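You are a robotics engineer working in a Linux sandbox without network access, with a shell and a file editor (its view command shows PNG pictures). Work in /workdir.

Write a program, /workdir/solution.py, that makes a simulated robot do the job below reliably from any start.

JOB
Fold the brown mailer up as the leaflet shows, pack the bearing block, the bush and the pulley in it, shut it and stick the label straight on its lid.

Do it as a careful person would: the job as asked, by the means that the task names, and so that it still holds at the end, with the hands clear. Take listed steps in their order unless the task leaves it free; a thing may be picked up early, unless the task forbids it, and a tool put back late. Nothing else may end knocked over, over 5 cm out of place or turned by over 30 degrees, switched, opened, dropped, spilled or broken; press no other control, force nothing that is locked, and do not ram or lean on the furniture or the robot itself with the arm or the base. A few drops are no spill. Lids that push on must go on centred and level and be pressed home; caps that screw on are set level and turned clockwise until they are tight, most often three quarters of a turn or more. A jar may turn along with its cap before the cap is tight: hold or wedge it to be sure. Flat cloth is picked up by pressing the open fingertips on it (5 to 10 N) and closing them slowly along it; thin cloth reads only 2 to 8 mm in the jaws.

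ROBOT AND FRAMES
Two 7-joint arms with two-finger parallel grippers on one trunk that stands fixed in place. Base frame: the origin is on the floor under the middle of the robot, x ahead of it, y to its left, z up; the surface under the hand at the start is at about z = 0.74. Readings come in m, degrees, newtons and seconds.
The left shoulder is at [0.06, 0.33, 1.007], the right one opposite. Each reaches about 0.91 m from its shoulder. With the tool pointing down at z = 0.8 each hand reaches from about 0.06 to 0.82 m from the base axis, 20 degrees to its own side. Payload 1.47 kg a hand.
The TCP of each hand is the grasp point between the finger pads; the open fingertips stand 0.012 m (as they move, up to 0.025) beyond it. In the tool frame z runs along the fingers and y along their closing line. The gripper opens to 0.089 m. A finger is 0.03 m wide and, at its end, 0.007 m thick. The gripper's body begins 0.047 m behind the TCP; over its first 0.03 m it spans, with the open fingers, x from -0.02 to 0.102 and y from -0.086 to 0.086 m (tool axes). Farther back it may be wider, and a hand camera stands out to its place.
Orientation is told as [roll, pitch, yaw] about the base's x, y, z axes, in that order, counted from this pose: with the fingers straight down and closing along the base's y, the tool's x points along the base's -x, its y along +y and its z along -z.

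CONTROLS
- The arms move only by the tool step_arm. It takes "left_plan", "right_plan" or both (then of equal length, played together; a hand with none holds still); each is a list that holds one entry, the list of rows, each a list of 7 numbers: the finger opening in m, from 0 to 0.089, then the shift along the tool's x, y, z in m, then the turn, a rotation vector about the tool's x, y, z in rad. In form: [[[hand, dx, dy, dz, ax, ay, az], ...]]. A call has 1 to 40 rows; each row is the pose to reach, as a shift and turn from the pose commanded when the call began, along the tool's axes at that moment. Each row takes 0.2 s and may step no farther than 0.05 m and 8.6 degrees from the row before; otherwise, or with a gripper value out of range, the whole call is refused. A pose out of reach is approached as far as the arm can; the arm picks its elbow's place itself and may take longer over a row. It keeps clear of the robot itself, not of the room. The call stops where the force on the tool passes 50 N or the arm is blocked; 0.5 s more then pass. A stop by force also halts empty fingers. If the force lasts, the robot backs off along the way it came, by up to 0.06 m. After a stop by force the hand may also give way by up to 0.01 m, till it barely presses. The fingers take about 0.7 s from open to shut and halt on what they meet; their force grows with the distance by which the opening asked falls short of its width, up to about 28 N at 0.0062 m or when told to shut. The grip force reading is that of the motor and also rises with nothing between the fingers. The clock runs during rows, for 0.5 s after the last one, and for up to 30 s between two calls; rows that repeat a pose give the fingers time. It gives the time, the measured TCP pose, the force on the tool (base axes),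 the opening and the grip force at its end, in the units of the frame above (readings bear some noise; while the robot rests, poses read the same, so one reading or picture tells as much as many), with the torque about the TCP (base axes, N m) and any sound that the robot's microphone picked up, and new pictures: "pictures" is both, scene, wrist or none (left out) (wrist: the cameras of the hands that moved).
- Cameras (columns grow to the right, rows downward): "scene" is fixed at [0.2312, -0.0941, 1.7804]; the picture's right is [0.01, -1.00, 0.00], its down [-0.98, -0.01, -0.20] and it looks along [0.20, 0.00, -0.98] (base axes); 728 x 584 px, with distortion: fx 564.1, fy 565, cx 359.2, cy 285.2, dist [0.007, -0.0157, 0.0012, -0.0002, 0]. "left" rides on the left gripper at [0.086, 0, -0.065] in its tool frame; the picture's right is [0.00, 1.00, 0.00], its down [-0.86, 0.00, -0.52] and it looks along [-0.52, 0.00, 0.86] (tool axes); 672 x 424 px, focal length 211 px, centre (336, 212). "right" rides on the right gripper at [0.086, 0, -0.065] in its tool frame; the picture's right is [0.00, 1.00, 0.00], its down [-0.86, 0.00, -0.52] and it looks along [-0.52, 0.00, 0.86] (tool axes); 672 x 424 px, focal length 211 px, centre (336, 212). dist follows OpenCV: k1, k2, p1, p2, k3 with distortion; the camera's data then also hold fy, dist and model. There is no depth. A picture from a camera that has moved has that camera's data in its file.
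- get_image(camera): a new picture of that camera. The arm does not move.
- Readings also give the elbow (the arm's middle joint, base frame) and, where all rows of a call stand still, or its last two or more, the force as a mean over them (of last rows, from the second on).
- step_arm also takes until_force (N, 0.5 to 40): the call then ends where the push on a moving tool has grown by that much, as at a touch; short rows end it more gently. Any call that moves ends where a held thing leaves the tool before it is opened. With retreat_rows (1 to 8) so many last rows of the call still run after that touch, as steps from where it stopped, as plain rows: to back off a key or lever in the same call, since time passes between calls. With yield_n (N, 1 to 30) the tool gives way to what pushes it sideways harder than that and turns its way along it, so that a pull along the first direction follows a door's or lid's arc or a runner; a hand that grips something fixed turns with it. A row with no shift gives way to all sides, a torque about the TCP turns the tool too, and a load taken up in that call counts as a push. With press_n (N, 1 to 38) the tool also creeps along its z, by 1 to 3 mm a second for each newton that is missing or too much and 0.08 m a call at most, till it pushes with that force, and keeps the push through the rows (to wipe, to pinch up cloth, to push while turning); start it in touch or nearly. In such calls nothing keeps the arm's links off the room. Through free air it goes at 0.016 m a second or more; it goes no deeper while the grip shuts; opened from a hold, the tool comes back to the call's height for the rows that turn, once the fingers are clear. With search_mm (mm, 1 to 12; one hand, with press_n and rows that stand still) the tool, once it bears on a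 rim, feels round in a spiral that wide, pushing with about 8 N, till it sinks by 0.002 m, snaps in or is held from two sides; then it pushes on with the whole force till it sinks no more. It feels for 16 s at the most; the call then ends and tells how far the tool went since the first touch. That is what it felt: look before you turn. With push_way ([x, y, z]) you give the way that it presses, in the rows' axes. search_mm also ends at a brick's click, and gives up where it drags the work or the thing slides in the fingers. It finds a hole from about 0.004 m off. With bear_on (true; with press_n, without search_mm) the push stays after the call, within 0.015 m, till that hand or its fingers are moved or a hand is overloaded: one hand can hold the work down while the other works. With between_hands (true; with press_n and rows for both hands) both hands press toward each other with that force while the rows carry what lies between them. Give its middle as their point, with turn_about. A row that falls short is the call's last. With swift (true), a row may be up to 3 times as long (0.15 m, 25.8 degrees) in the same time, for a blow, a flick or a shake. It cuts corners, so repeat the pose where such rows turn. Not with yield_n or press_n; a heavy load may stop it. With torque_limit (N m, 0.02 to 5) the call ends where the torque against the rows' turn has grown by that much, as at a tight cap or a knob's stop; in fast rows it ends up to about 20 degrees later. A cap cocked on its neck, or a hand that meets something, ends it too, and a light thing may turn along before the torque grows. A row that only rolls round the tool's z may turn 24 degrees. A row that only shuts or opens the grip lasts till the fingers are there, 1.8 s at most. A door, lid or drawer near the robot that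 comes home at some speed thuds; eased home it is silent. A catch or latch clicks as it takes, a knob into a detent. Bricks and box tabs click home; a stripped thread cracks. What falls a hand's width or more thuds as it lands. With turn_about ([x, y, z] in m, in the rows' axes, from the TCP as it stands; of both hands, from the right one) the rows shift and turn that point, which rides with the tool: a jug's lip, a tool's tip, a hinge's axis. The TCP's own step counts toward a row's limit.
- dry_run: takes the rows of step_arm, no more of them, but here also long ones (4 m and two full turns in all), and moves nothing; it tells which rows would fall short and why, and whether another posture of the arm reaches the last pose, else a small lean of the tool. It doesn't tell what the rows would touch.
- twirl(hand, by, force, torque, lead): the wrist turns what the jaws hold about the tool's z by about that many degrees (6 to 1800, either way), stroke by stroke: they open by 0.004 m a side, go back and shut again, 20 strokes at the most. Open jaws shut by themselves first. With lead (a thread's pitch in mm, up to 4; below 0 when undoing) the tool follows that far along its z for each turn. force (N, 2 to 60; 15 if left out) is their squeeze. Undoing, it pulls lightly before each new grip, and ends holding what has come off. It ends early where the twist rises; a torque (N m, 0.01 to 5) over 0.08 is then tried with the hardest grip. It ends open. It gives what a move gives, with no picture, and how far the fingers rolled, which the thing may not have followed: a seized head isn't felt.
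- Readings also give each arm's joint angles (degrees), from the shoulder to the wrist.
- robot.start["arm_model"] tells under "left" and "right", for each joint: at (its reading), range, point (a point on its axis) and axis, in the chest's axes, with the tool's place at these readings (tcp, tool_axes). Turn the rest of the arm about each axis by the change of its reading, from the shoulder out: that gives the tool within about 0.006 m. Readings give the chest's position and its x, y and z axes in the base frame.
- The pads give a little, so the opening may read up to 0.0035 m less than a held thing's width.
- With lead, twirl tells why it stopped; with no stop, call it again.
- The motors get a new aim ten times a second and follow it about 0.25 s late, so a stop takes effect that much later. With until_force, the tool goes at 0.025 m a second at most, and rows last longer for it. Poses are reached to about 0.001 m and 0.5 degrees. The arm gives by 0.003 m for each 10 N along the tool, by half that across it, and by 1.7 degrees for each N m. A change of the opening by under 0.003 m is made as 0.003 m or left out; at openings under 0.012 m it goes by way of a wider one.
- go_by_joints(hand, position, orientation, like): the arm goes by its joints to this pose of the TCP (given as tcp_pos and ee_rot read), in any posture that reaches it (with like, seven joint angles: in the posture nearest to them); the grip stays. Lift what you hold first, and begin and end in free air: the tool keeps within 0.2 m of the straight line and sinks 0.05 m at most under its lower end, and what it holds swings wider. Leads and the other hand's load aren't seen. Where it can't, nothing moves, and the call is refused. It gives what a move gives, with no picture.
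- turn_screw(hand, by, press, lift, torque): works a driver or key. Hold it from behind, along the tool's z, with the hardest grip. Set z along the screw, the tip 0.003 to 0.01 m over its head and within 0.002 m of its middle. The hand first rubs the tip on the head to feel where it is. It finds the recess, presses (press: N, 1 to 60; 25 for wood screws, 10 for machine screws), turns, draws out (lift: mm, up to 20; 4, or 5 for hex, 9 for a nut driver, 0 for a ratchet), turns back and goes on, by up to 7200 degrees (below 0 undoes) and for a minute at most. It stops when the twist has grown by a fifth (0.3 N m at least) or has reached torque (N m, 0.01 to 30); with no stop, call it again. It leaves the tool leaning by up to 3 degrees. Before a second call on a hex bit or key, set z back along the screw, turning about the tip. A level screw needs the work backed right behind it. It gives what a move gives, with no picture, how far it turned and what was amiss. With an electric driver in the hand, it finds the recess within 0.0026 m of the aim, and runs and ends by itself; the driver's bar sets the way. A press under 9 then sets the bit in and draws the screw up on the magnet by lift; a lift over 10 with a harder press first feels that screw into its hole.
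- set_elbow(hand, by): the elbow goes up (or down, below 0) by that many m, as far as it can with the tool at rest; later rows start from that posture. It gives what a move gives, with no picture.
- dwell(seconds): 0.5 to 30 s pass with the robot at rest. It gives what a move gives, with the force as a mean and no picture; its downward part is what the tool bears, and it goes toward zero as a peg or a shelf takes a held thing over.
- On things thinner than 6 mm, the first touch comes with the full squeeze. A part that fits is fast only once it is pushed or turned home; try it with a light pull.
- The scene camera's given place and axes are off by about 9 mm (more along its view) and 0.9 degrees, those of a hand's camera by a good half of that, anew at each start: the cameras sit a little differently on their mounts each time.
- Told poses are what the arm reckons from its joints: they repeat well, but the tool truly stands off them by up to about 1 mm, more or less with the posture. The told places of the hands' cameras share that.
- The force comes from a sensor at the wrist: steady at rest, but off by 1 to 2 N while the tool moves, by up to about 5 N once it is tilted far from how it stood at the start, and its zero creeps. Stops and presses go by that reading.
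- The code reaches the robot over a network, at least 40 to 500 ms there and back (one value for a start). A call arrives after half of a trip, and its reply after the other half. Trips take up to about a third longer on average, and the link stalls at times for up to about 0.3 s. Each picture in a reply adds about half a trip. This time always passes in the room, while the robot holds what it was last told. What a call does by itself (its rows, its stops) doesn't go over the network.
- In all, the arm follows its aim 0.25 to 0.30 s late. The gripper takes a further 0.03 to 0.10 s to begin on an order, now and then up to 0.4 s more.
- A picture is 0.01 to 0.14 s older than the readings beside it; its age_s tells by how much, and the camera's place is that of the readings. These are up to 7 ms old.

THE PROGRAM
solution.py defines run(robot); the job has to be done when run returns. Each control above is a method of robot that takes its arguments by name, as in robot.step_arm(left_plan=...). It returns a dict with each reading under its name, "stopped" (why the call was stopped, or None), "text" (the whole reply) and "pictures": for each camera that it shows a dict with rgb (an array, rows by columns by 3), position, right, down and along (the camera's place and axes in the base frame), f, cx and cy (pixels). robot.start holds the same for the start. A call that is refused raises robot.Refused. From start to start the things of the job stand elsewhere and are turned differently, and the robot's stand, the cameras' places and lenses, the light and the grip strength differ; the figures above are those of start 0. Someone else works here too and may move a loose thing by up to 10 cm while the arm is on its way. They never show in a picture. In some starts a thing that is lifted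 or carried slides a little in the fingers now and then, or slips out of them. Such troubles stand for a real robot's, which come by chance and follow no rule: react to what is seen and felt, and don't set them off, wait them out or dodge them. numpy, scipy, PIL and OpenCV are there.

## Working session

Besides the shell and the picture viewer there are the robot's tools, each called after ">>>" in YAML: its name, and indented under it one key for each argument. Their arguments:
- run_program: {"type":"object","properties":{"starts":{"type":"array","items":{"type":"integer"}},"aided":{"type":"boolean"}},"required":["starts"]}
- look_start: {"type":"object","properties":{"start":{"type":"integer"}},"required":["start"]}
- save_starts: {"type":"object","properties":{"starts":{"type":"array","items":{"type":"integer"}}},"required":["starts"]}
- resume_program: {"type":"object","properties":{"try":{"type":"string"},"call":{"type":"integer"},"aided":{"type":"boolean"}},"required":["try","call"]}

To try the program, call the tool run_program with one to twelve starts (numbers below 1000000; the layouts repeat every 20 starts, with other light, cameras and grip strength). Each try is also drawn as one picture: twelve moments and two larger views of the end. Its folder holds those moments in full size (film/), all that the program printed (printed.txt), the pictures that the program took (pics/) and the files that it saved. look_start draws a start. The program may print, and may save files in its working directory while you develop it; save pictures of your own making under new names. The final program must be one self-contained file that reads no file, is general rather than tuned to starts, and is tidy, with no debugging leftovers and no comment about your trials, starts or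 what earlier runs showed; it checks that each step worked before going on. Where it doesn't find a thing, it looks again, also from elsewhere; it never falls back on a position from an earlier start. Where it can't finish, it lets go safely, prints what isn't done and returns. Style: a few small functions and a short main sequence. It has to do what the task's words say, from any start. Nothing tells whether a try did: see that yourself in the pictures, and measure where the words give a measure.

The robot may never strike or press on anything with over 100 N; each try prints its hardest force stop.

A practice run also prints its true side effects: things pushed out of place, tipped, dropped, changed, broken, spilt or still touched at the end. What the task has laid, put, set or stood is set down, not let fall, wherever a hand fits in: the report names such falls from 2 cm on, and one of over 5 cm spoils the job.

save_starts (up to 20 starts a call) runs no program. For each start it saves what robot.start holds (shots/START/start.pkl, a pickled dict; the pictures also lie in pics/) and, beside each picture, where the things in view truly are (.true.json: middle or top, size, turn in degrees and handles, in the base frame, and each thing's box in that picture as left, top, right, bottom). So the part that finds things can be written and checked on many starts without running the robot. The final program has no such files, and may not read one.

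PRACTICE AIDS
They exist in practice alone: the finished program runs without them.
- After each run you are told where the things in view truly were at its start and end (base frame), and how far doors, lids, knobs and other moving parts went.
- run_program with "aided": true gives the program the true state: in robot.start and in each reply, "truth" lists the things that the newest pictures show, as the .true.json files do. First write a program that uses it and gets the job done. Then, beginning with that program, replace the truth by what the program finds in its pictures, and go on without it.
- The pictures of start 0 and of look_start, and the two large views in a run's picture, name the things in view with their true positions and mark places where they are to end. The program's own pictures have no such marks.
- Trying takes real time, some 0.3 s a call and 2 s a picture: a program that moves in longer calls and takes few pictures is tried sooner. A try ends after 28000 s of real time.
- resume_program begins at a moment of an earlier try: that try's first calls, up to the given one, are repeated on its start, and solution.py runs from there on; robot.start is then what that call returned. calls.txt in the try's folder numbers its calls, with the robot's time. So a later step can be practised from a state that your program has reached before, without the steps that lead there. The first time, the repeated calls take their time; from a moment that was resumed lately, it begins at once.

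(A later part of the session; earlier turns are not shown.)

```bash
cd /workdir && cat src/d_place.py src/e_fold.py
```

```text
# ---------------------------------------------------------------- trying a step till it has worked

def above(x, y):
    """A frame square to the robot, as near to this place as both hands easily come."""
    return Frame(np.clip(x, 400, 550), np.clip(y, -100, 150), 90)


def hover(hand, box, turn=OUTWARD, z=170):
    return above(*box.origin).stance(hand, 200, -20, z, turn, opening=89)


def stand_back(rig, box, turn=OUTWARD):
    """Take both hands off the mailer, the one that bears least first, to where they see it."""
    low = [hand for hand in sorted(rig.hands, key=lambda hand: hand.force()[2]) if hand.stance[2] < TABLE + 100]
    try:
        for hand in low:
            hand.back_off()
    except Trouble:  # one arm may be in the other's way
        for hand in reversed(low):
            hand.back_off()
    rig.together({hand: np.r_[hover(hand, box, turn)[:6], hand.stance[6]] for hand in rig.hands},
                 {hand: hover(hand, box, turn) for hand in rig.hands})
    for hand in rig.hands:
        if hand.astray():
            with suppress(Trouble):
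                hand.jump(hand.stance)
        hand.tare()


def inspect(rig, box, worked=()):
    """Stand back and find the mailer, from other places and in a wider search if need be."""
    for turn, search in ((OUTWARD, 36), (AHEAD, 36), (OUTWARD, 180), (AHEAD, 180)):
        try:
            stand_back(rig, box, turn)
        except Trouble as trouble:
            print(f'stand back: {trouble}')
            continue
        if box.locate(look(*rig.hands), worked, search):
            return
    raise Trouble('lost sight of the mailer')


def carry_home(rig, box, flat):
    """Slide the mailer toward its place with both hands: on its flat side flaps, or against its finished side walls."""
    def stances(frame, z=0, force=0):
        if flat:
            return {hand: hand.pushing(frame.stance(hand, 187, 0, 2.5 + z, OUTWARD, (8, 0), 10), force) for hand in rig.hands}
        return {hand: frame.stance(hand, 104.5 + 0.7 * (z - force), -10, 14 + z, AHEAD, (50, 0)) for hand in rig.hands}

    way = np.r_[box.home.origin - box.origin, wrap(box.home.yaw - box.yaw)]
    rig.together(stances(box, 110), stances(box, 14))
    confirm(box, *rig.hands)
    rig.together((stances(box), 8), (stances(box, 0, 8), 4),
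                 *[(stances(Frame(*box.pose[:3] + share * way), 0, 8), 10) for share in np.linspace(0, 1, 13)],
                 (stances(box.home, 14), 8), stances(box.home, 110))
    box.pose[:3] += way


def bring_home(rig, box):
    """Put the mailer back if it has been shifted or turned far from its place, unless its sides are half made."""
    sides = box.pose[places(side_flaps(1) + side_flaps(-1))]
    for _ in range(2):
        if box.home and not box.lies_at(box.home, 35, 10) and (sides.max() < 8 or sides.min() == 90):
            with suppress(Trouble):
                carry_home(rig, box, sides.max() < 8)
            inspect(rig, box)


def insist(rig, box, what, work, flaps=(), done=None, tries=5):
    """Do some work on these flaps and look at the outcome, until it is done (or, with no such test, has met no trouble)."""
    for _ in range(tries):
        bring_home(rig, box)
        smooth = True
        try:
            work()
        except Trouble as trouble:
            print(f'{what}: {trouble}')
            smooth = False
        inspect(rig, box, flaps)
        if done() if done else smooth:
            return
    raise Trouble(f'could not {what}')


def moved(box, *hands, worked=(), by=7):
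    """Look at the mailer again. Tells whether it no longer lies where it was seen."""
    before = box.pose[:3].copy()
    box.locate(look(*hands), worked)
    return np.linalg.norm((box.pose[:3] - before) * (1, 1, 2)) > by


def confirm(box, *hands, **options):
    if moved(box, *hands, **options):
        raise Trouble('the mailer has moved')


# ---------------------------------------------------------------- finding the things

HUB = (0.0, 37.0)  # middle of the smallest circle round the blank


def survey(rig):
    """Find the blank, and true the hands' cameras on it."""
    views = [View(hand, rig.reply['pictures'][hand.name]) for hand in rig.hands]
    box = Mailer(500, 0, 0)
    box.seek(views, 200, 180)
    for height in (210, 260, 190):
        middle = above(*box.point(*HUB)[:2])
        for turn in (AHEAD, OUTWARD):
            rig.together({hand: middle.stance(hand, 150, 0, height, turn, opening=89) for hand in rig.hands})
            views += look(*rig.hands)
        box.seek(views[-4:], 200, 180)
        if min(fit_edges(box, views, np.r_[20, 20, 5, box.pose[3:]], rig.hands)) > 0.6:
            return box, views
        views = []
    raise Trouble('could not find the mailer')


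def scout(hand, what, find):
    """Look for a thing from several places over the hand's side of the table."""
    for x, y, turn in ((450, 330, AHEAD), (560, 250, AHEAD), (420, 430, INWARD), (480, 330, OUTWARD), (450, 220, INWARD)):
        hand.go(hand.shifted(z=TABLE + 260 - hand.stance[2]), Frame(x, 0, 90).stance(hand, y, 0, 260, turn, opening=89), rest=2)
        found = find(look(hand))
        if found:
            return found
    raise Trouble(f'could not find the {what}')


# ---------------------------------------------------------------- bringing the blank into place

SLIGHT = 15.0  # a turn that is made on the way, without calling at the pivot


def course(box, goal, pivot):
    """Small steps that take the blank to the pivot, turn it there and take it on to the goal."""
    turn = wrap(goal.yaw - box.yaw)
    marks = [np.r_[box.point(*HUB)[:2], 0]] + [np.r_[pivot, 0], np.r_[pivot, turn]] * int(abs(turn) > SLIGHT)
    marks.append(np.r_[goal.point(*HUB)[:2], turn])
    steps = [marks[0]]
    for start, end in zip(marks, marks[1:]):
        steps += list(np.linspace(start, end, int(np.linalg.norm((end - start) * (1, 1, 3)) / 9) + 2)[1:])
    return [Mailer(*(step[:2] - turned(HUB, box.yaw + step[2])), box.yaw + step[2]) for step in steps]


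def drag(rig, box, place):
    """Press a hand on the middle of the blank and draw it toward a place."""
    def stance(xy, z, force=0):
        return hand.pushing(Frame(*xy, 90).stance(hand, 0, 0, z, AHEAD, opening=40), force)

    hub = box.point(*HUB)[:2]
    hand, other = sorted(rig.hands, key=lambda hand: hand.side * hub[1])
    other.go(hover(other, Frame(*min(hub, place, key=lambda xy: other.side * xy[1]), 90), z=200))
    hand.go(stance(hub, 130), stance(hub, 14), rest=1)
    confirm(box, other)
    hand.go((stance(hub, 3, 10), 5), (stance(place, 3, 10), 12), rest=1)
    box.pose[:2] += 0.8 * (place - hub)


def slide(rig, box, goal, pivot, feeder, edge):
    """Take the blank along its course as far as one grip allows, or drag it where there is no room for that grip.

    The closed hands stand in opposite corners between an ear and a side flap, lower where these hang over the table's edge.
    """
    turn = wrap(goal.yaw - box.yaw)
    way = np.copysign(1, turn)
    flip = 180 * (abs(wrap(box.yaw - 90 - 20 * way)) > 90)

    def corners(step, gap=0.0, z=-0.7):
        frame = Frame(*step.origin, step.yaw + flip)
        stances = {hand: frame.stance(hand, 154 + gap, hand.side * way * (72 + gap), z, AHEAD, (-12, 0)) for hand in rig.hands}
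        return {hand: stance - vec(0, 0, np.interp(edge - stance[0], (30, 80), (0, 3)), 0, 0, 0, 0) for hand, stance in stances.items()}

    def at_ease(step):
        leans = [np.hypot(*stance[4:6]) for stance in corners(step).values()]
        room = min(-cv2.pointPolygonTest(feeder, tuple(stance[:2]), True) for stance in corners(step, 12).values())
        return max(leans) < 17 and room > 45 and way * wrap(step.yaw + flip - 90) < 118

    steps = list(takewhile(at_ease, course(box, goal, pivot)))
    if len(steps) < 2:
        return drag(rig, box, pivot if abs(turn) > SLIGHT else goal.point(*HUB)[:2])
    rig.together(corners(box, 12, 130), corners(box, 12, 14))
    confirm(box, *rig.hands)
    rig.together((corners(box, 12), 4), (corners(box), 4), *[corners(step) for step in steps + steps[-1:] * 3],
                 *[corners(steps[-1], 4, z) for z in (3, 110)])
    box.pose[:3] = steps[-1].pose[:3]


def make_room(rig, parts, steps, views):
    """Set aside the parts that lie in the way of the blank or of the hands round it."""
    taken = [step.solids()[..., :2].reshape(-1, 2) for step in steps]
    taken.append([steps[-1].point(270, y)[:2] for y in (-170, 140)])
    hull = cv2.convexHull(np.concatenate(taken).astype('f4'))
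    bare = cv2.erode((plan_of(views, 0, lambda view: view.bare) > 0.5).astype('u1'), np.ones((55, 55)))
    spots = [spot for spot in PLAN[::5, ::5][bare[::5, ::5] > 0] if spot[0] < 640 and spot[1] > steps[-1].origin[1]
             and cv2.pointPolygonTest(hull, tuple(spot), True) < -70]
    for name, part in parts.items():
        if cv2.pointPolygonTest(hull, tuple(part.origin), True) > -55:
            def cost(spot):
                nearest = min(np.linalg.norm(spot - other.origin) for other in parts.values() if other is not part)
                return np.linalg.norm(spot - part.origin) + 20 * max(105 - nearest, 0)

            if spots:
                set_aside(rig.left, parts, name, Frame(*min(spots, key=cost), 90))


def prepare(rig):
    """Find everything and bring the blank before the robot, lid toward it, with room to work."""
    box, views = survey(rig)
    edge = find_edge(views[-2:])
    label = find_label(views, edge) or scout(rig.right, 'label', lambda views: find_label(views, edge))
    parts = {name: find_part(views, name) or scout(rig.left, name, lambda views: find_part(views, name)) for name in PARTS}
    feeder = np.array([label.point(x, y)[:2] for x, y in ((-60, 33), (60, 33), (60, -110), (-60, -110))], 'f4')
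    goal = Frame(np.clip(470, edge + 125, edge + 245), max(feeder[:, 1].max() + 320, -10), 90)
    pivot = vec(np.clip(420, edge + 70, edge + 205), max(feeder[:, 1].max() + 270, 0))
    make_room(rig, parts, course(box, goal, pivot), views)
    inspect(rig, box)
    insist(rig, box, 'slide the blank into place', lambda: slide(rig, box, goal, pivot, feeder, edge), [],
           lambda: box.lies_at(goal, 15, 4), tries=10)
    box.home = goal
    return box, parts, label, edge


# ---------------------------------------------------------------- standing the front and back walls and their ears

def hold(hand, box, x, y, turn, lean, opening, force, brace=(0, 0), worked=()):
    """Press the card down at a place, braced against the other hand's push."""
    narrow = min(opening, 44)  # to land on a blank that has rocked over onto its lid
    hand.go(*[box.stance(hand, x, y - aside, z, turn, lean, gap) for aside, z, gap in ((25, 110, narrow), (0, 12, narrow), (0, 12, opening))], rest=2)
    hand.tare()
    hand.go(box.stance(hand, x, y, 2.5, turn, lean, opening), step=6)
    hand.bear(box.direction(hand, *brace) + vec(0, 0, force), max(2, force / 2 - 10))
    confirm(box, hand.rig.other(hand), worked=worked, by=12)


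def lever(hand, box, stance, outward, force, angle, follow=1.0, step=49):
    """Lift a flap by the friction of the fingertips on its edge; stance(lift, out, up) follows that edge."""
    def push(lift):
        return force * (heading(lift)[0] * box.direction(hand, *outward) + vec(0, 0, heading(lift)[1]))

    hand.go(stance(0, 7, 90), stance(0, 7, 10), rest=2)
    hand.tare()
    hand.go((stance(0, 7, 0), 6), (stance(0, 0, 0), 2.5))
    hand.bear(push(0) + vec(0, 0, 1.8), 0.12 * force + 0.4)
    offset = hand.stance[:3] - stance(0, 0, 0)[:3] + hand.give(push(0))
    hand.go(*[stance(lift, 0, 0) + np.r_[offset - hand.give(push(follow * lift)), 0, 0, 0, 0]
              for lift in (2, 5.5, *np.linspace(0, angle, int(angle / 10.5) + 2)[1:])], step=step)
    hand.go(stance(angle, 4, 4), stance(angle, 18, 10))


def pry(hand, box, crease, force, angle):
    """Lift the front edge of the blank about a crease, so that the crease keeps a first bend."""
    def stance(lift, out, up):
        reach, z = (117 + crease) * heading(lift)
        return box.stance(hand, 32, crease - reach - 7 - out, z + up - 1.8, OUTWARD)

    hand.go(box.stance(hand, 120, -130, 130, OUTWARD))
    lever(hand, box, stance, (0, -1), force, angle)
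    hand.go(box.stance(hand, 150, -110, 190, OUTWARD), hover(hand, box), rest=2)


def swing(length, angle):
    """Fingertip place (outward from the crease, height) that holds a wall at an angle."""
    cos, sin = heading(angle)
    if angle <= 90:
        return length * cos + 1.5 * sin + 13, max(2.0, length * sin - np.interp(angle, (45, 80), (30, 15)))
    proud = 1.5 + max(0.0, 6 * sin + 9 * cos)
    return (length - 15) * cos + proud * sin + 7, 1.5 + (length - 15) * sin - proud * cos


def sweep(hand, box, way, start, touch):
    """Swing the front (way -1) or back wall (way 1) as far over as it goes, and hold it there till the crease has set.

    touch(angle) tells at which x and how far from the crease the fingertips push.
    """
    def stance(angle, out=0.0, up=0.0):
        x, length = touch(angle)
        reach, z = swing(length, angle)
        return box.stance(hand, x, way * (54 + reach + out), z + up, OUTWARD, (12, 0))

    def arc(first, last):
        return [stance(angle) for angle in np.linspace(first, last, int(abs(last - first) / 9) + 2)]

    hand.go(box.stance(hand, 210, way * (54 + swing(touch(start)[1], start)[0]), 150, OUTWARD),
            stance(start, 15, 70), stance(start, 15, 12), (stance(start, 8), 10), *arc(start, 126), *arc(126, 140), (stance(153), 5), step=30)
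    hand.rig.order(hand.rig.robot.dwell, seconds=20)
    hand.go(*arc(144, 72), stance(72, 15), stance(72, 15, 40), box.stance(hand, 220, way * 90, 170, OUTWARD), step=35)


def fold_ear(hand, box, way):
    """Swing the ear of the front (way -1) or back wall (way 1) right round to that wall, on the hand's own side."""
    def stance(x, y, z=9):
        return box.stance(hand, x, way * y, z, AHEAD, (50, 0))

    hand.go(stance(190, 82, 90), stance(164, 90, 20), (stance(134, 90), 20),
            *[(stance(x, y), 15) for x, y in ((132, 62), (125, 46), (113, 33), (98, 23), (80, 20), (66, 25), (62, 31))], rest=2)
    hand.go(stance(66, 24), stance(90, 20), stance(120, 20, 30), stance(170, 20, 90), step=25)


def start_creases(worker, holder, box):
    if box[BACK] < 8:
        hold(holder, box, -15, 90, OUTWARD, (8, 6), 16, 28, (0, 3))
        pry(worker, box, 54, 8, 72)
        box.bent([BACK], 20)
        holder.back_off()
    hold(holder, box, -28, 30, OUTWARD, (8, 5), 10, 28, (0, 7), [BACK])
    if box[BACK] < 8:
        raise Trouble('the back wall kept no bend')
    if box[FRONT] < 15:
        pry(worker, box, -54, 14, 68)
        box.bent([FRONT], 30)


def stand_walls(rig, box):
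    def stand(hand, flap, way, held_at, touch):
        def work():  # spread fingers keep the blank from turning, but their tips curl in under a harder push
            hold(rig.other(hand), box, held_at, 0, OUTWARD, (8, 0), 80, 18, worked=[flap])
            sweep(hand, box, way, max(box[flap] - 10, 14), touch)
            box.bent([flap], 82)

        insist(rig, box, f'stand the {flap[0]}', work, [flap], lambda: box[flap] >= 72)

    insist(rig, box, 'start the creases', lambda: start_creases(rig.left, rig.right, box), [BACK, FRONT],
           lambda: box[BACK] >= 12 and box[FRONT] >= 15, tries=8)
    farther = rig.right if box.origin[1] > 30 else rig.left
    stand(farther, BACK, 1, 187, lambda angle: [np.interp(angle, (126, 140), ends) for ends in ((110, 30), (158, 63))])
    stand(rig.left, FRONT, -1, 172, lambda angle: (-68, 63))


def fold_ears(rig, box, hand):
    ears = {1: ('back ear', hand.side), -1: ('front ear', hand.side)}

    def work():
        hold(rig.other(hand), box, 35, -6, AHEAD, (8, 0), 20, 30)
        for way, ear in ears.items():
            fold_ear(hand, box, way)
            box.bent([ear], 88)

    insist(rig, box, 'fold the ears in', work, ears.values(), lambda: min(box[ear] for ear in ears.values()) >= 60)


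# ---------------------------------------------------------------- rolling the side walls in

def lift_flap(hand, box):
    """Bend the end of the side flap up, so that a finger fits under it."""
    def stance(lift, out, up):
        reach, z = 64.3 * heading(lift)
        return box.padded(hand, 166 + reach + out, z + up + 0.6, 24, 10, 1)

    hand.go(box.stance(hand, 240, 0, 120, AHEAD, opening=24))
    lever(hand, box, stance, (1, 0), 8, 54, 0.6, 12)
    hand.go(stance(0, 30, 60))


def roll_side(hand, box):
    """Raise the side flap from below, roll its end over the ears and take it between the fingers."""
    def outer(x, z, opening=36, lean=20):
        return box.padded(hand, x, z, opening, lean, 1)

    def rising(angle, radius=109):
        return outer(*(vec(98.3, 1.5) + radius * heading(angle)))

    def over(angle, opening, lean):
        return outer(*(vec(96.5, 71.3) + 47 * heading(angle)), opening, lean)

    def inner(x, z, opening, lean=0):
        return box.padded(hand, x, z, opening, lean, -1)

    hand.go(outer(240, 70), outer(236, 6), rest=1)
    hand.go((rising(2, 125), 5), *[(rising(angle, radius), 10) for angle, radius in ((10, 121), (20, 117), (30, 113), (45, 109))],
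            *[(rising(angle), 14) for angle in (55, 65, 75, 85, 95, 108)], rest=2)
    hand.go(over(150, 36, 25), over(175, 36, 30), over(175, 0, 30), outer(52, 76, 0, 0), inner(51, 77, 58, -3), step=10, rest=3)
    hand.go(inner(50, 55, 58), inner(60, 37, 42.5), step=10, rest=2)


def raise_side(hand, box):
    """Push a half-rolled side flap upright again and take it between the fingers."""
    def outer(angle, opening=75, lean=45, radius=45):
        return box.padded(hand, *(vec(101, 1.5) + radius * heading(angle)), opening, lean, 1)

    hand.go(outer(45, radius=170), outer(14, radius=125), outer(18, radius=95), rest=1)
    hand.go(*[outer(angle) for angle in (40, 55, 70, 80, 90)], outer(90, 58, 25), outer(90, 51, 0),
            box.padded(hand, 102.5, 37, 42.5, 0, 1), step=10, rest=2)


def draw_walls(hand, box):
    """Pull the front and back walls upright, so that their ears fit under a side wall's top.

    The fingers press on the tips of the ears on the hand's own side, and close as these go down.
    """
    def stance(z, opening, lean, force=0):
        return hand.pushing(box.centred(hand, 98, 1, z, OUTWARD, (0, lean), opening), force)

    hand.go(stance(130, 46, -10), stance(90, 46, -8), rest=2)
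    confirm(box, hand.rig.other(hand))
    hand.go(stance(90, 46, -8), stance(70, 46, -3), rest=2)
    hand.tare()
    for way in ((61, 46, -3, 3), (59, 39, -4, 6), (57, 32, -5, 9), (55, 25, -6, 12), (52, 18, -7, 17)):
        hand.go(stance(*way), rest=2)
    if hand.force()[2] < 8:
        raise Trouble('the fingers lost the ears')
    hand.back_off()
    hand.go(box.stance(hand, 110, -20, 120, AHEAD, opening=20))


def astride(hand, box, inner, outer, z, force=0, y=26):
    """The stance with a finger on either side of a side wall, leaning away from the lid."""
    return hand.pushing(box.stance(hand, (inner + outer) / 2, y, z, AHEAD, (0, -32), outer - inner), force)


def squeeze(hand, box, *ways, step=6):
    hand.go(*[astride(hand, box, *way) for way in ways], step=step, rest=2)


def flatten_side(hand, box):
    """Press the top of the side wall down over the ears."""
    squeeze(hand, box, (64, 101, 30, 0, 16), (70, 101, 19), (78, 101, 18))
    squeeze(hand, box, (78, 101, 13, 15), (68, 105, 10, 20), (66, 105, 9, 22))
    squeeze(hand, box, (67, 103, 14), (72, 101, 18))


def seat_side(hand, box):
    """Press the inner wall home until its tabs click. They meet their slots only within a millimetre, so several gaps are tried."""
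    for gap in (9, 10, 8, 9.5, 11, 7):
        pinch = 95 - gap / 2, 95 + gap / 2
        squeeze(hand, box, (84, 104, 19))
        squeeze(hand, box, (*pinch, 16))
        squeeze(hand, box, (*pinch, 12, 8), (*pinch, 10, 22), step=1.5)
        if hand.force()[2] < 12:
            raise Trouble('the side wall is not between the fingers')
        if hand.rig.clicks < 2:
            squeeze(hand, box, (88, 102, 10, 20), (88, 102, 12, 8), (*pinch, 10, 24), step=1.5)
        if hand.rig.clicks >= 2:
            return squeeze(hand, box, (88, 102, 9, 24))
    raise Trouble('the tabs did not click')


def hold_wall(hand, box):
    """Hold the mailer down by its finished side wall."""
    hand.go(box.stance(hand, 150, -10, 130, AHEAD, opening=45),
            *[astride(hand, box, *way) for way in ((70, 115, 90), (78, 108, 24), (80, 108, 15), (92, 98.5, 15))], rest=1)
    hand.go(astride(hand, box, 92, 98.5, 10, 15), step=6, rest=2)
    confirm(box, hand.rig.other(hand))


def close_side(rig, box, hand, first):
    holder = rig.other(hand)
    flaps, ears = side_flaps(hand.side), [('front ear', hand.side), ('back ear', hand.side)]

    def work():
        if first:
            draw_walls(holder, box)
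            hold(holder, box, 35, -6, AHEAD, (8, 0), 20, 30)
        else:
            hold_wall(holder, box)
        outer, ridge, inner = box.pose[places(flaps)]
        if outer > 15:
            raise_side(hand, box)
        else:
            if outer + ridge + inner < 25:
                lift_flap(hand, box)
            box.bent(flaps, 50)
            roll_side(hand, box)
        try:
            flatten_side(hand, box)
            seat_side(hand, box)
        finally:  # a wall that is not locked would spring open and wedge between the fingers
            hand.go(np.r_[hand.measured()[:6], 40] + vec(0, 0, 8, 0, 0, 0, 0), hand.shifted(z=TABLE + 45 - hand.stance[2], opening=89), step=8)
        box.bent(flaps + ears + [FRONT, BACK], 90)

    rig.clicks = 0
    insist(rig, box, 'lock a side wall', work, flaps[:1] + [FRONT, BACK] * first, lambda: rig.clicks >= 2 and box[flaps[0]] > 80)
    box.locked(flaps + ears + [FRONT, BACK] * (not first))


def fold(rig, box):
    stand_walls(rig, box)
    for hand in rig.hands:
        fold_ears(rig, box, hand)
    close_side(rig, box, rig.left, first=True)
    close_side(rig, box, rig.right, first=False)
```

```bash
cd /workdir && cat src/g_lid.py src/i_main.py; cat ed.py mk2.sh mk3.sh dev/hook.py
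```

```text
# ---------------------------------------------------------------- shutting the lid

def hold_top(hand, box):
    """Hold the mailer down by the top of a side wall, clear of the lid and its wings."""
    def stance(z, force=0):
        return hand.pushing(box.padded(hand, 94.5, z, 24, 40, -1), force)

    hand.go(box.stance(hand, 200, 0, 150, AHEAD, (20, 0), 24), box.stance(hand, 150, 0, 110, AHEAD, (40, 0), 24), stance(76), rest=1)
    hand.tare()
    hand.go(stance(66), stance(65.5, 20), step=5, rest=2)
    if hand.force()[2] < 9:
        raise Trouble('the fingertip missed the side wall')
    confirm(box, hand.rig.other(hand))


def bend_tuck(hand, box):
    """Take the tuck between the fingers from the side and turn it forward about its crease."""
    def stance(angle, x=62, opening=5):
        cos, sin = heading(angle)
        return box.centred(hand, x, 52 - 33 * sin, 169 + 33 * cos, INWARD + angle, (90, 0), opening)

    hand.go(hover(hand, box, INWARD, 220), stance(0, 150, 36), stance(0, 62, 36), stance(0), rest=2)
    hand.go(*[stance(angle) for angle in np.linspace(0, 120, 16)[1:]], rest=2)
    hand.go(*[stance(angle) for angle in np.linspace(120, 63, 5)[1:]], stance(63, 62, 24), stance(63, 170, 24))


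def bend_wing(hand, box):
    """Push the wing round from behind and pinch it flat against the lid."""
    def stance(angle, out=0.0, behind=0.0):
        cos, sin = heading(angle)
        pad = 52.5 - 40 * sin + 1.5 * cos + np.interp(angle, (0, 40, 80, 100, 150, 180), (13, 8, 7, 0, 0, 2))
        opening = np.interp(angle, (100, 150, 180), (56, 27, 0))
        return box.centred(hand, 93 + 40 * cos + 1.5 * sin + out, pad + opening / 2 + behind, 108 + out / 2, INWARD, (60, 0), opening)

    hand.go(hover(hand, box, INWARD, 200), stance(0, 60, 12), stance(0, 0, 12), rest=1)
    hand.go(*[stance(angle) for angle in np.linspace(0, 180, 21)], step=12, rest=2)
    hand.go(*[stance(angle) for angle in (150, 130, 110, 90, 75)], stance(75, 70), step=25)


def on_lid(lid, along, under):
    """Where (y, z) a point of the lid is, counted from its crease, when it is shut by this angle."""
    cos, sin = heading(lid)
    return vec(54 - along * sin - under * cos, 64.5 + along * cos - under * sin)


def close_lid(hand, box):
    """Bring the lid down with one finger, pinch the tuck in behind the front wall with the other and press it home."""
    def behind(lid, lean, opening, up=0.0):
        y, z = on_lid(lid, 76.5, -1.5 - up) + opening / 2 * heading(lean) * (-1, 1)
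        return box.centred(hand, 0, y, z, OUTWARD, (0, lean), opening)

    def pinch(lid, tuck):
        cos, sin = heading(tuck)
        gap = on_lid(lid, 104.5 + 30 * cos + 1.5 * sin, 30 * sin - 1.5 * cos) - on_lid(lid, 76.5, -1.5)
        return behind(lid, np.degrees(np.arctan2(gap[1], -gap[0])), np.linalg.norm(gap))

    start = behind(np.clip(box[LID] - 5, 0, 45), 20, 89, 8)
    hand.go(hover(hand, box, OUTWARD, 245), start + vec(0, 0, 90, 0, 0, 0, 0), start, rest=1)
    for ways in ([behind(lid, 20, 89) for lid in np.linspace(np.clip(box[LID] - 5, 0, 45), 50, 6)],
                 [behind(50, 20, 60)] + [pinch(50, tuck) for tuck in (60, 75, 90, 102, 112, 124)],
                 [pinch(56, 124), pinch(62, 122), pinch(67, 114)],
                 [behind(68, 10, 50), behind(75, 20, 45, 1), behind(82, 20, 45, 2)],
                 [behind(90, 20, 45, 2), behind(93, 20, 45, 2)]):
        hand.go(*ways, step=10, rest=2)
    hand.go(behind(90, 20, 45, 60), step=20)


def angle_on_lid(hand, box, flap):
    """See the tuck or a wing from before the lid, where it stands out unless it is bent far enough."""
    hand.go(hover(hand, box, AHEAD, 225), box.stance(hand, 90, -40, 225, AHEAD, opening=89), rest=2)
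    box.scan(look(hand), flap)
    hand.go(hover(hand, box, AHEAD, 225), hover(hand, box))
    return box[flap]


def shut(rig, box):
    def bend(hand, flap, work, angle, least):
        def step():
            hold_top(rig.other(hand), box)
            box.bent([flap], angle)
            work(hand, box)

        insist(rig, box, f'bend the {flap[0]}', step, [], lambda: angle_on_lid(hand, box, flap) >= least)

    def close():
        hold_top(rig.right, box)
        close_lid(rig.left, box)
        box.bent([LID, TUCK], 90)

    bend(rig.right, TUCK, bend_tuck, 60, 35)
    for hand in (rig.right, rig.left):
        bend(hand, ('wing', hand.side), bend_wing, 93, 68)
    insist(rig, box, 'shut the lid', close, [LID, TUCK], lambda: box[LID] > 79 and box[TUCK] > 70)
    box.locked(list(box.loose))


# ---------------------------------------------------------------- the job

def let_go(rig):
    """Take both hands off whatever they touch and lift them clear."""
    for hand in rig.hands:
        with suppress(Trouble):
            hand.back_off()
            hand.go(hand.shifted(z=max(0, TABLE + 200 - hand.stance[2])))


def run(robot):
    rig = Rig(robot)
    undone = ['fold the mailer', 'pack the parts', 'shut the lid', 'stick the label on']
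    try:
        box, parts, label, edge = prepare(rig)
        fold(rig, box)
        undone.pop(0)
        pack(rig, box, parts)
        undone.pop(0)
        shut(rig, box)
        undone.pop(0)
        stick_label(rig, box, label, edge)
        print('The mailer is folded, packed, shut and labelled.')
    except Trouble as trouble:
        let_go(rig)
        print(f'Gave up: {trouble}. Not done: {", ".join(undone)}.')
def sub(f, a, b):
    s=open(f).read(); assert s.count(a)==1,(f,a,s.count(a)); open(f,'w').write(s.replace(a,b))
def between(f, a, b, new):
    s=open(f).read(); i=s.index(a); j=s.index(b,i) if b else len(s); open(f,'w').write(s[:i]+new+s[j:])
#!/bin/bash
cd /workdir; cat src/*.py dev/hook.py "$@" > solution.py; python3 -m py_compile solution.py && echo ok; date +%T
#!/bin/bash
# usage: mk3.sh NNN_startS CALL [extra files]
cd /workdir; r=runs/$1; n=$2; shift; shift
python3 - $r $n > /tmp/res.py <<'P'
import base64,sys,pickle,os
r,n=sys.argv[1],int(sys.argv[2])
f='%s/s%03d.pkl'%(r,n)
if os.path.exists(f): b=open(f,'rb').read()
else:
    S=pickle.load(open(r+'/states.pkl','rb')); b=pickle.dumps(dict(S[max(k for k in S if k<=n)],n=n))
print('import base64; AIDED = True; RESUME = pickle.loads(base64.b64decode(%r))' % base64.b64encode(b))
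P
./mk2.sh /tmp/res.py "$@"


# ================================================================ development hooks
import sys, pickle, traceback
np.set_printoptions(precision=1, suppress=True, linewidth=200)
TRUTH, LOG, DEV = {}, open('log.txt', 'w'), {'n': 0, 'box': None, 'help': True}
def log(*a): print(*a, file=LOG, flush=True)
def say(*a): print(*a); log(*a)
def note(o):
    for t in o.get('truth') or []: TRUTH[t['name']] = dict(t, stamp=o.get('time', DEV['rig'].reply['time']), n=DEV['n'])
def true_frame():
    m = TRUTH['brown mailer']; y = [m['yaw']]
    for n, t in TRUTH.items():
        if n.endswith(('front wall', 'back wall', 'outer wall')) and t['n'] == m['n']:
            y.append(m['yaw'] + wrap(np.degrees(np.arctan2(t['axis'][1], t['axis'][0])) - m['yaw'], 90))
    return Frame(*(1000 * vec(*m['centre'][:2])), float(np.mean(y[1:] or y)))
def true_name(flap):
    return 'brown mailer ' + {0: '', 1: 'left ', -1: 'right '}[flap[1]] + {'ridge': 'wall top', 'tuck': 'tuck flap', 'wing': 'lid wing'}.get(flap[0], flap[0])
def short(flap): return ''.join(w[0] for w in flap[0].split()) + {0: '', 1: 'R', -1: 'L'}[flap[1]]
def true_angles(recent=2):
    return {f: TRUTH[true_name(f)]['now'] for f in FLAPS if true_name(f) in TRUTH and 'now' in TRUTH[true_name(f)] and TRUTH[true_name(f)]['n'] >= DEV['n'] - recent}
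def wall_angles():
    out = {}
    for wall, ear, way in ((FRONT, 'front ear', -1), (BACK, 'back ear', 1)):
        for side in (1, -1):
            t = TRUTH.get(true_name((ear, side)))
            if t and t['n'] >= DEV['n'] - 2:
                c = 1000 * vec(*t['centre']); y = way * true_frame().local(c[:2])[1] - 54; z = c[2] - TABLE - 1.5
                out[wall] = np.degrees(np.arctan2(z, y) - np.arctan2(24 * np.sin(np.radians(t['now'])), 31))
    return out
def where():
    names = [f.name for f in traceback.extract_stack()][::-1]
    return '<'.join([n for n in names if n not in ('where', 'go', 'play', 'together', 'call', '<lambda>', '<listcomp>', 'work', 'step', 'locate_', 'moved', 'insist', 'insist_', 'wrapped')][:2])
class Spy:
    def __init__(self, robot): self.robot, self.start, self.Refused = robot, robot.start, robot.Refused
    def __getattr__(self, name):
        def call(**kw):
            o = getattr(self.robot, name)(**kw); DEV['n'] += 1; note(o)
            if name == 'get_image': DEV.setdefault('pics', []).append(DEV['n'])
            return o
        return call
STATES = {}
def state():
    rig, box = DEV['rig'], DEV['box']; parts, label, edge = DEV['things']
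    return dict(k=DEV['k'], n=DEV['n'], pose=box.pose.copy(), loose=set(box.loose), clicks=rig.clicks, hands=[(h.mount.copy(), h.white, h.stance.copy(), h.zero.copy()) for h in rig.hands],
                parts={n: p.pose.copy() for n, p in parts.items()}, label=label.pose.copy(), edge=edge, truth=dict(TRUTH))
def keep():
    if 'things' in DEV: STATES[DEV['n']] = state()
def restore(rig, box):
    box.pose[:] = RESUME['pose']; box.loose = set(RESUME['loose']); DEV['n'] = RESUME['n']; rig.clicks = RESUME['clicks']
    for h, (mount, white, stance, zero) in zip(rig.hands, RESUME['hands']): h.mount, h.white, h.stance, h.zero = mount, white, stance, zero
_play = Rig.play
def play(self, plans, **kw):
    try: return _play(self, plans, **kw)
    finally:
        o = self.reply; box = DEV['box']; keep()
        extra = [e for e in o['text'].split('chest axes')[1].split('\n')[1:] if e.strip() and not e.startswith(('pictures', 'truth', 'stops so far')) and 'joints allow' not in e and 'as much as was asked' not in e]
        for h in plans:
            m = h.measured(); F = h.force(); s = vec(-h.side, 1); b = box or Frame(0, 0, 0); q = o[h.name + '_joint angles']
            log('%d t=%.0f %s %s tip %s %.1f err %s F %s %.1f op %.1f q3 %.0f q7 %.0f' % (DEV['n'], o['time'], where(), h.name[0], (b.local(m[:2]) * s), m[2] - TABLE, np.r_[turned((m - h.stance)[:2], -b.yaw) * s, (m - h.stance)[2]], turned(F[:2], -b.yaw) * s, F[2], h.opening(), q[2], q[6]), ' | '.join(extra)[:200])
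Rig.play = play
def dump(views, tag, **more):
    rig = DEV['rig']
    pickle.dump(dict(views=[dict(hand=v.hand.name, pic=v.raw, stances=v.stances, openings=v.openings) for v in views], truth=dict(TRUTH), n=DEV['n'], tag=tag,
                     mounts=[h.mount.copy() for h in rig.hands], whites=[h.white for h in rig.hands], **more), open('v%03d.pkl' % DEV['n'], 'wb'))
_init = View.__init__
def init(self, hand, picture):
    _init(self, hand, picture)
    self.raw = dict({k: v for k, v in picture.items() if k != 'rgb'}, png=cv2.imencode('.png', picture['rgb'])[1].tobytes())
    self.stances = [h.stance.copy() for h in hand.rig.hands]; self.openings = [h.opening() for h in hand.rig.hands]
View.__init__ = init
_fit = fit_edges
def fit_edges(thing, views, spread, hands=()):
    DEV['share'] = r = _fit(thing, views, spread, hands)
    if hands:
        dump(views, 'survey', pose=thing.pose.copy()); DEV['box'] = thing
        if TRUTH: t = true_frame(); say('survey err', thing.origin - t.origin, '%.1f' % wrap(thing.yaw - t.yaw), np.round(r, 2).tolist(), *[h.mount for h in hands])
    return r
_locate = Mailer.locate
def locate_(self, views, worked=(), turn=36):
    dump(views, where(), pose=self.pose.copy(), loose=set(self.loose), worked=list(worked))
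    seen = _locate(self, views, worked, turn); fail = not seen
    line = '%d t=%.0f LOOK %s %s' % (DEV['n'], DEV['rig'].reply['time'], where(), np.round(DEV['share'], 2).tolist())
    if not TRUTH:
        (log if seen else say)(line, self.pose)
        return seen
    t = true_frame(); A = {**wall_angles(), **true_angles()}; err = np.r_[t.local(self.origin), wrap(self.yaw - t.yaw)]
    bad = fail or TRUTH['brown mailer']['tilt'] < 5 and np.abs(err[:2]).max() > 2.5 or abs(err[2]) > 1.3 or any(abs(self[f] - A[f]) > 10 for f in worked if f in A)
    (say if bad else log)(line, 'BAD' if bad else '', 'at', t.pose, 'tilt', TRUTH['brown mailer']['tilt'], 'err', err, ' '.join('%s=%.0f/%.0f' % (short(f), self[f], A.get(f, -99)) for f in FLAPS if f in self.loose or abs(A.get(f, self[f]) - self[f]) > 3))
    return seen
Mailer.locate = locate_
_find_part = find_part
def find_part(views, name, z=8.0):
    f = _find_part(views, name, z); dump(views, 'part', name=name, z=z)
    if name in TRUTH:
        t = TRUTH[name]; c = 1000 * vec(*t['centre'])
        log('%d PART %s %s true %s tilt %s' % (DEV['n'], where(), name, c, t['tilt']), 'inbox', DEV['box'].local(c[:2]), 'err', None if f is None else np.r_[f.origin - c[:2], wrap(f.yaw - t['yaw'] - 90, 180)])
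    return f
_find_label = find_label
def find_label(views, edge):
    f = _find_label(views, edge); dump(views, 'label', edge=edge)
    if 'label' in TRUTH:
        t = TRUTH['label']; c = 1000 * vec(*t['centre'])
        log('%d LABEL edge %.0f true %s' % (DEV['n'], edge, c), np.round(DEV['share'], 2).tolist(), 'err', None if f is None else np.r_[f.origin - c[:2], wrap(f.yaw - t['yaw'], 180)])
    return f
_fits = Label.fits
def fits(self, views, *a, **k):
    before = self.pose.copy(); r = _fits(self, views, *a, **k); dump(views, 'fits', pose=before)
    line = '%d FITS %s %s from %s by %s' % (DEV['n'], where(), np.round(DEV['share'], 2).tolist(), before, np.r_[Frame(*before).local(self.origin), (self.pose - before)[2:]])
    if 'label' in TRUTH:
        t = TRUTH['label']; c = 1000 * vec(*t['centre'])
        line += ' err %s' % np.r_[-self.local(c[:2]), wrap(self.yaw - t['yaw'], 180), self.pose[3] + TABLE - c[2]]
    (log if r else say)(line)
    return r
Label.fits = fits
_insist = insist
RESUME = None
DEV['k'] = 0
def insist(rig, box, what, *rest, **kw):
    DEV['k'] += 1
    if RESUME and DEV['k'] < RESUME['k']: return
    if RESUME and DEV['k'] == RESUME['k']: restore(rig, box)
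    DEV.setdefault('steps', []).append('%s@%d' % (what.split()[-2][:3] + what.split()[-1][:4], DEV['n']))
    log('=====', what, DEV['n'])
    keep()
    return _insist(rig, box, what, *rest, **kw)
_prepare = prepare
def prepare(rig):
    if RESUME:
        DEV['k'] = 1; DEV['box'] = Mailer(0, 0, 0)
        r = DEV['box'], {n: Frame(*p) for n, p in RESUME['parts'].items()}, Label(*RESUME['label'][:3], 75.5, 0), RESUME['edge']
        if rig.reply.get('truth') is not None or AIDED: TRUTH.update(RESUME['truth'])
    else: r = _prepare(rig)
    DEV['things'] = r[1:]
    return r
_Rig = Rig.__init__
def rig_init(self, robot):
    DEV['rig'] = self; _Rig(self, robot); note(robot.start)
Rig.__init__ = rig_init
def peek(tag, cams=('scene', 'left', 'right')):
    for c in cams: DEV['rig'].robot.get_image(camera=c)
    A = {**wall_angles(), **true_angles(len(cams) - 1)}
    say('   %d %s' % (DEV['n'], tag), ' '.join('%s=%.1f' % (short(f), a) for f, a in A.items() if abs(a) > 6), 'box', true_frame().pose, 'clicks', DEV['rig'].clicks)
_run = run
def report():
    pickle.dump(STATES, open('states.pkl', 'wb'))
    say('steps', ' '.join(DEV.get('steps', [])), 'end@%d' % DEV['n'])
    if TRUTH and 'label' in TRUTH:
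        b = true_frame(); t = TRUTH['label']
        say('label', b.local(1000 * vec(*t['centre'][:2])), 'yaw %.0f' % wrap(t['yaw'] - b.yaw, 180), t['foot_top_z'])
def run(robot):
    try:
        if 'experiment' in globals():
            rig = Rig(Spy(robot)); box, parts, label, edge = prepare(rig); restore(rig, box); DEV['k'] = RESUME['k']
            experiment(rig, box, parts, label, edge)
        else: _run(Spy(robot))
    except Exception: say(''.join(traceback.format_exc().splitlines(True)[-5:]))
    report()
def tab(side):
    A = true_angles(); a, b, c = [A.get(f, np.nan) for f in side_flaps(side)]
    p = vec(98.3, 1.5) + 63.1 * heading(a) + 6.9 * heading(a + b) + 64.1 * heading(a + b + c)
    return 'angles %.1f %.1f %.1f tab x %.2f z %.2f' % (a, b, c, *p)
```

```bash
cd /workdir && cat src/c_see.py
```

```text
# ---------------------------------------------------------------- seeing

PLAN = np.mgrid[120:900:2.0, -720:780:2.0].transpose(1, 2, 0)  # the places that a plan of the table shows
MOUNT = vec(4, 4, 4, 0.5, 0.5, 0.5)  # how far a camera may sit from its told place and axes


def sample(image, pixels, outside=0.0):
    return cv2.remap(image.astype('f4'), pixels.astype('f4'), None, cv2.INTER_LINEAR, borderValue=outside)


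class View:
    """A picture of a hand's camera, with its colours counted against that of the table."""

    def __init__(self, hand, picture):
        self.hand, self.focal, self.centre = hand, picture['f'], vec(picture['cx'], picture['cy'])
        self.position = 1000 * vec(*picture['position'])
        self.axes = vec(picture['right'], picture['down'], picture['along'])
        rgb = picture['rgb'].astype('f4')
        if hand.white is None:
            table = sample(rgb, self.pixels(np.insert(PLAN[140:290, 135:610], 2, TABLE, -1))).reshape(-1, 3)
            hand.white = np.median(table[table[:, 2] >= np.percentile(table[:, 2], 60)], 0)
        self.light = rgb[..., 2] / hand.white[2]
        red, green, blue = np.log(cv2.GaussianBlur(rgb / hand.white, (0, 0), 0.8) + 0.03).transpose(2, 0, 1)
        warm, yellow = red - green, green - blue
        self.card = (warm > 0.03) & (warm < 0.35) & (warm + yellow > 0.2) & (yellow < 0.5)
        self.dark = (red < np.log(0.52)) & (green < np.log(0.6)) & ~self.card
        self.bare = (np.abs([warm, yellow, warm + yellow]).max(0) < 0.2) & ~self.dark
        self.colours = {'blue': (warm + yellow < -0.8) & (yellow < -0.3), 'red': warm > 0.7,
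                        'brass': (yellow > 0.55) & (warm > 0.05) & (warm < 0.5)}
        self.clear = ~self.hidden()

    def hidden(self):
        """The pixels that the robot's own hands take up."""
        fingers = self.cover([finger for hand in self.hand.rig.hands for finger in hand.solids()[:2]])
        bodies = self.cover(self.hand.rig.other(self.hand).solids()[2:])
        bodies[int(1.75 * self.centre[1]):] = 1
        return (fingers & self.dark | bodies) > 0

    def pixels(self, points):
        local = ((points - self.position) @ self.axes.T - self.hand.mount[:3]) @ rotation(self.hand.mount[3:], 1)
        return self.centre + self.focal * local[..., :2] / np.maximum(local[..., 2:], 20)

    def cover(self, solids):
        """The pixels that convex solids, given by their corners, take up."""
        mask = np.zeros(self.light.shape, 'u1')
        for corners in self.pixels(np.asarray(solids)):
            cv2.fillConvexPoly(mask, cv2.convexHull(np.rint(8 * corners).astype('i4')), 1, shift=3)
        return mask

    def outline(self, solids):
        """Points on the silhouette of solids, as weights of their corners, and its normals there."""
        corners = self.pixels(solids)
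        ahead = (solids - self.position) @ self.axes[2] > 30
        weights, normals = [np.zeros((0, *ahead.shape))], [np.zeros((0, 2))]
        for index, points in enumerate(corners):
            hull = cv2.convexHull(points.astype('f4'), returnPoints=False).ravel()
            for a, b in zip(hull, np.roll(hull, -1)):
                along = points[b] - points[a]
                count = int(min(np.linalg.norm(along) / 5, 40) * ahead[index, [a, b]].all())
                if count:
                    weights.append(np.zeros((count, *ahead.shape)))
                    weights[-1][:, index, [a, b]] = np.linspace((1, 0), (0, 1), 2 * count + 1)[1::2]
                    normals.append(np.tile(vec(along[1], -along[0]) / np.linalg.norm(along), (count, 1)))
        weights, normals = np.concatenate(weights).reshape(-1, ahead.size), np.concatenate(normals)
        if not len(normals):
            return weights, normals
        beside = (weights @ corners.reshape(-1, 2))[:, None] + normals[:, None] * vec(2, 5)[:, None]
        free = sample(self.cover(solids) | ~self.clear, beside, 1).max(1) < 0.5
        return weights[free], normals[free]

    def edges(self, thing, reach):
        """Match the silhouette of a thing with the edges that lie within so many pixels of it."""
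        solids = thing.solids()
        weights, normals = self.outline(solids)
        points = weights @ self.pixels(solids).reshape(-1, 2)
        if not len(points):
            return weights, normals, points
        offsets = np.arange(-reach - 2.5, reach + 2.6, 0.5)
        across = points[:, None] + normals[:, None] * offsets[:, None]
        light, inside, outside = (sample(image, across) for image in thing.contrast(self))
        rise = cv2.GaussianBlur(light[:, 6:-4] - light[:, 4:-6], (5, 1), 1)
        rows, best = np.arange(len(rise)), np.argmax(rise * inside[:, :-10] * outside[:, 10:], 1)
        before, peak, after = (rise[rows, np.clip(best + step, 0, rise.shape[1] - 1)] for step in (-1, 0, 1))
        found = (peak > 0.06) & (peak > np.maximum(before, after)) & (inside[rows, best] * outside[rows, best + 10] > 0.5)
        offset = offsets[best + 5] + 0.25 * (after - before) / np.maximum(2 * peak - before - after, 1e-6)
        return weights[found], normals[found], (points + normals * offset[:, None])[found]


def look(*hands):
    return [View(hand, hand.rig.robot.get_image(camera=hand.name)['pictures'][hand.name]) for hand in hands]


def fit_edges(thing, views, spread, hands=()):
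    """Move a thing, and the cameras of these hands, till its silhouette lies on the pictures' edges.

    The spread tells how far each number of its pose may be off. Gives the share of each view's silhouette that fits.
    """
    states = [thing.pose] + [hand.mount for hand in hands]
    expected, spread = np.concatenate([thing.pose] + [0 * MOUNT] * len(hands)), np.concatenate([spread] + [MOUNT] * len(hands))
    free = spread > 0

    def misses(change):
        values = expected.copy()
        values[free] += change * spread[free]
        for state, part in zip(states, np.split(values, np.cumsum([len(state) for state in states]))):
            state[:] = part
        solids = thing.solids()
        return [((weights @ view.pixels(solids).reshape(-1, 2) - targets) * normals).sum(1)
                for view, (weights, normals, targets) in zip(views, matches)]

    change = (np.concatenate(states) - expected)[free] / spread[free]
    for reach in (8, 6, 4, 2.5):
        matches = [view.edges(thing, reach) for view in views]
        change = least_squares(lambda c: np.concatenate([*misses(c), c]), change, loss='cauchy', f_scale=reach / 4, max_nfev=12).x
    return [(abs(miss) < 1).sum() / max(len(view.outline(thing.solids())[0]), 25) for view, miss in zip(views, misses(change))]


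def plan_of(views, z, pick):
    """How many of the views show something at each place of the plan, as a share, at height z."""
    shown, seen = 0, 1e-3
    for view in views:
        pixels = view.pixels(np.insert(PLAN, 2, TABLE + z, -1))
        shown, seen = shown + sample(pick(view) & view.clear, pixels), seen + sample(view.clear, pixels)
    return shown / seen


def find_edge(views):
    """How far ahead the table begins."""
    table = plan_of(views, 0, lambda view: view.bare | view.card)[:200, 260:460]
    return PLAN[np.argmax(np.cumsum(0.4 - table.mean(1))), 0, 0]


def find_part(views, name, z=8.0):
    """The frame of a part with y along its length, or None."""
    plan = plan_of(views, z, lambda view: view.colours[PARTS[name][0]]) > 0.4
    ground = plan_of(views, z, lambda view: view.bare | view.card)
    found = []
    for contour in cv2.findContours(plan.astype('u1'), cv2.RETR_EXTERNAL, cv2.CHAIN_APPROX_NONE)[0]:
        column, row = contour[:, 0].T
        middle, (width, length), angle = cv2.minAreaRect(PLAN[row, column].astype('f4'))
        around = ground[max(row.min() - 8, 0):row.max() + 8, max(column.min() - 8, 0):column.max() + 8]
        if 12 < min(width, length) and 24 < max(width, length) < 100 and around.mean() > 0.35:
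            found.append((width * length, Frame(*middle, 90 + wrap(angle + 90 * (width > length) - 90, 180))))
    return max(found, key=lambda item: item[0])[1] if found else None


# ---------------------------------------------------------------- the mailer and the label

EAR = [(95, 57.5), (145, 57.5), (145, 99), (121, 113.5), (95, 113.5)]
PANELS = {  # what each hangs on, where its crease lies, and its corners where x > 0
    'base': (None, (0, 54), [(98.3, -54), (98.3, 54)]),
    'front wall': ('base', (0, -54), [(95, -54), (95, -117)]),
    'back wall': ('base', (0, 54), [(95, 54), (95, 117)]),
    'lid': ('back wall', (0, 117), [(87, 117), (87, 221.5)]),
    'tuck': ('lid', (0, 221.5), [(82, 221.5), (82, 259), (76, 273), (62, 279)]),
    'front ear': ('front wall', (95, 0), [(x, -y) for x, y in EAR]),
    'back ear': ('back wall', (95, 0), EAR),
    'outer wall': ('base', (98.3, 0), [(98.3, -55), (161.4, -55), (161.4, 55), (98.3, 55)]),
    'ridge': ('outer wall', (161.4, 0), [(161.4, -55), (168.3, -55), (168.3, 55), (161.4, 55)]),
    'inner wall': ('ridge', (168.3, 0), [(168.3, -51), (229.5, -48), (229.5, 48), (168.3, 51)]),
    'wing': ('lid', (87, 0), [(87, 120), (105, 125), (120, 138), (133, 155), (140, 172), (140, 197), (87, 215)]),
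}
FLAPS = [(name, side) for name, panel in PANELS.items() for side in ((1, -1) if panel[1][0] else (0,))]
BASE, FRONT, BACK, LID, TUCK = FLAPS[:5]
ROLL = vec((0, 0, 0), (0, 0, 20), (20, 0, 20), (42, 5, 40), (50, 10, 65), (51, 36, 75), (90, 90, 90))  # stages of a side flap


def side_flaps(side):
    return [(name, side) for name in ('outer wall', 'ridge', 'inner wall')]


def places(flaps):
    """Where the angles of these flaps stand in the mailer's pose."""
    return [3 + FLAPS.index(flap) for flap in flaps]


def slab(name, side):
    """The corners of a panel of the flat blank, counted from the middle of the card's thickness."""
    corners = vec(*PANELS[name][2])
    corners = corners * (-side, 1) if side else np.r_[corners, corners * (-1, 1)]
    return vec(*[(x, y, z) for x, y in np.resize(corners, (8, 2)) for z in (-1.5, 1.5)])


class Mailer(Frame):
    """Its pose goes on with the angle of each flap; a flap is a panel's name and the side of the hand beside it."""
    slabs = [slab(*flap) for flap in FLAPS]

    def __init__(self, x, y, yaw):
        super().__init__(x, y, yaw, *[0] * len(FLAPS))
        self.loose = set()  # the flaps that are bent but not locked
        self.home = None  # the frame in which it is worked on

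    def __getitem__(self, flap):
        return self.pose[3 + FLAPS.index(flap)]

    def solids(self):
        placed = {(None, 0): (rotation((0, 0, 1), self.yaw), self.point(0, 0, 1.5))}
        for (name, side), angle in zip(FLAPS, self.pose[3:]):
            parent, (x, y), _ = PANELS[name]
            axes, origin = placed.get((parent, side)) or placed[parent, 0]
            crease = vec(-side * x, y, 0)
            fold = rotation((np.sign(y), side, 0), angle)
            placed[name, side] = axes @ fold, origin + axes @ (crease - fold @ crease)
        return vec(*[corners @ placed[flap][0].T + placed[flap][1] for flap, corners in zip(FLAPS, self.slabs)])

    def contrast(self, view):
        """What rises from inside the silhouette to outside, what shows inside and what outside."""
        return view.light, view.card | view.dark, view.bare

    def search(self, views, indices, choices):
        """Take the values for these numbers of the pose at which it best covers the card in the views."""
        gains = [np.where(view.card, 1, np.where(view.dark, -0.1, -1)).astype('f4') * view.clear for view in views]
        expected = self.pose[indices]

        def gain(values):
            self.pose[indices] = values
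            solids = self.solids()
            covers = [view.cover(solids) for view in views]
            covered = sum(cv2.mean(image, cover)[0] * cv2.countNonZero(cover) for image, cover in zip(gains, covers))
            return covered - 2 * np.abs(values - expected).sum()

        gain(max(choices, key=gain))

    def seek(self, views, span, turn):
        """Search so far round its present place, and then in ever finer steps."""
        for step in (48, 24, 12, 6, 3):
            shifts, turns = (step * np.arange(-count, count + 1) for count in (span // step, 4 * turn // step))
            self.search(views, [0, 1, 2], [self.pose[:3] + (x, y, a / 4) for x in shifts for y in shifts for a in turns])
            span, turn = step, step / 4

    def scan(self, views, flap):
        """Search for the angle of a flap. With a bent back crease, the blank may rock over onto its lid."""
        angles = range(0, 125, 4)
        if flap == BACK:
            self.search(views, places([BASE, BACK]), [vec(0, a) for a in angles] + [vec(-a, a) for a in angles[2:12]])
        elif flap[0] == 'outer wall':
            self.search(views, places(side_flaps(flap[1])), np.linspace(ROLL[:-1], ROLL[1:], 4).reshape(-1, 3))
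        else:
            self.search(views, places([flap]), [vec(a) for a in angles])

    def locate(self, views, worked=(), turn=36):
        """Find it anew, with the angles of the flaps just worked on. Tells whether it is clearly seen."""
        before = self.pose.copy()
        for flap in worked:
            self.scan(views, flap)
        self.seek(views, 144, turn)
        for flap in worked:
            self.scan(views, flap)
        seen = max(fit_edges(self, views, vec(10, 10, 4, *[6 * (flap in self.loose) for flap in FLAPS]))) > 0.25
        if not seen:
            self.pose[:] = before
        return seen

    def bent(self, flaps, angle):
        """Note the angle at which flaps should now stand."""
        self.loose.update(flaps)
        self.pose[places(flaps)] = angle

    def locked(self, flaps):
        self.bent(flaps, 90)
        self.loose.difference_update(flaps)


class Label(Frame):
    """The label, with y toward its foot. Its pose goes on with the height of its middle and its slope along x."""

    def solids(self):
        cos, sin = heading(self.pose[4])
        return vec([self.point(x * cos, y, self.pose[3] + x * sin) for x in (-45, 45) for y in (-33, 33)])

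    def contrast(self, view):
        return -view.light, view.bare, view.card | view.dark

    def fits(self, views, play=(0, 0)):
        """Move it onto its edges in the views, with this play in height and slope. Tells whether it is there."""
        return max(fit_edges(self, views, vec(9, 9, 5, *play))) > 0.3


def find_label(views, edge):
    """The label on its feeder, known by the feeder's dark top behind it, or None."""
    dark = (plan_of(views, 75, lambda view: view.dark) * (PLAN[..., 0] > edge + 20))[:, :380].astype('f4')
    found = []
    for yaw in range(40, 141, 4):
        x, y = turned(np.mgrid[-150:151:2, -150:151:2].transpose(1, 2, 0), -yaw).transpose(2, 0, 1)
        label, top = (abs(x) < 45) & (abs(y) < 33), (abs(x) < 60) & (abs(y + 54) < 54)
        around = (abs(x) < 75) & (abs(y + 40) < 85) & ~top & ~label
        pattern = sum(weight * area / area.sum() for weight, area in ((1, top & ~label), (-0.6, label), (-0.6, around)))
        _, likeness, _, (column, row) = cv2.minMaxLoc(cv2.matchTemplate(dark, pattern.astype('f4'), cv2.TM_CCORR))
        found.append((likeness, *PLAN[row + 75, column + 75], yaw))
    likeness, *pose = max(found)
    label = Label(*pose, 75.5, 0)
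    return label if likeness > 0.5 and label.fits(views) else None
```

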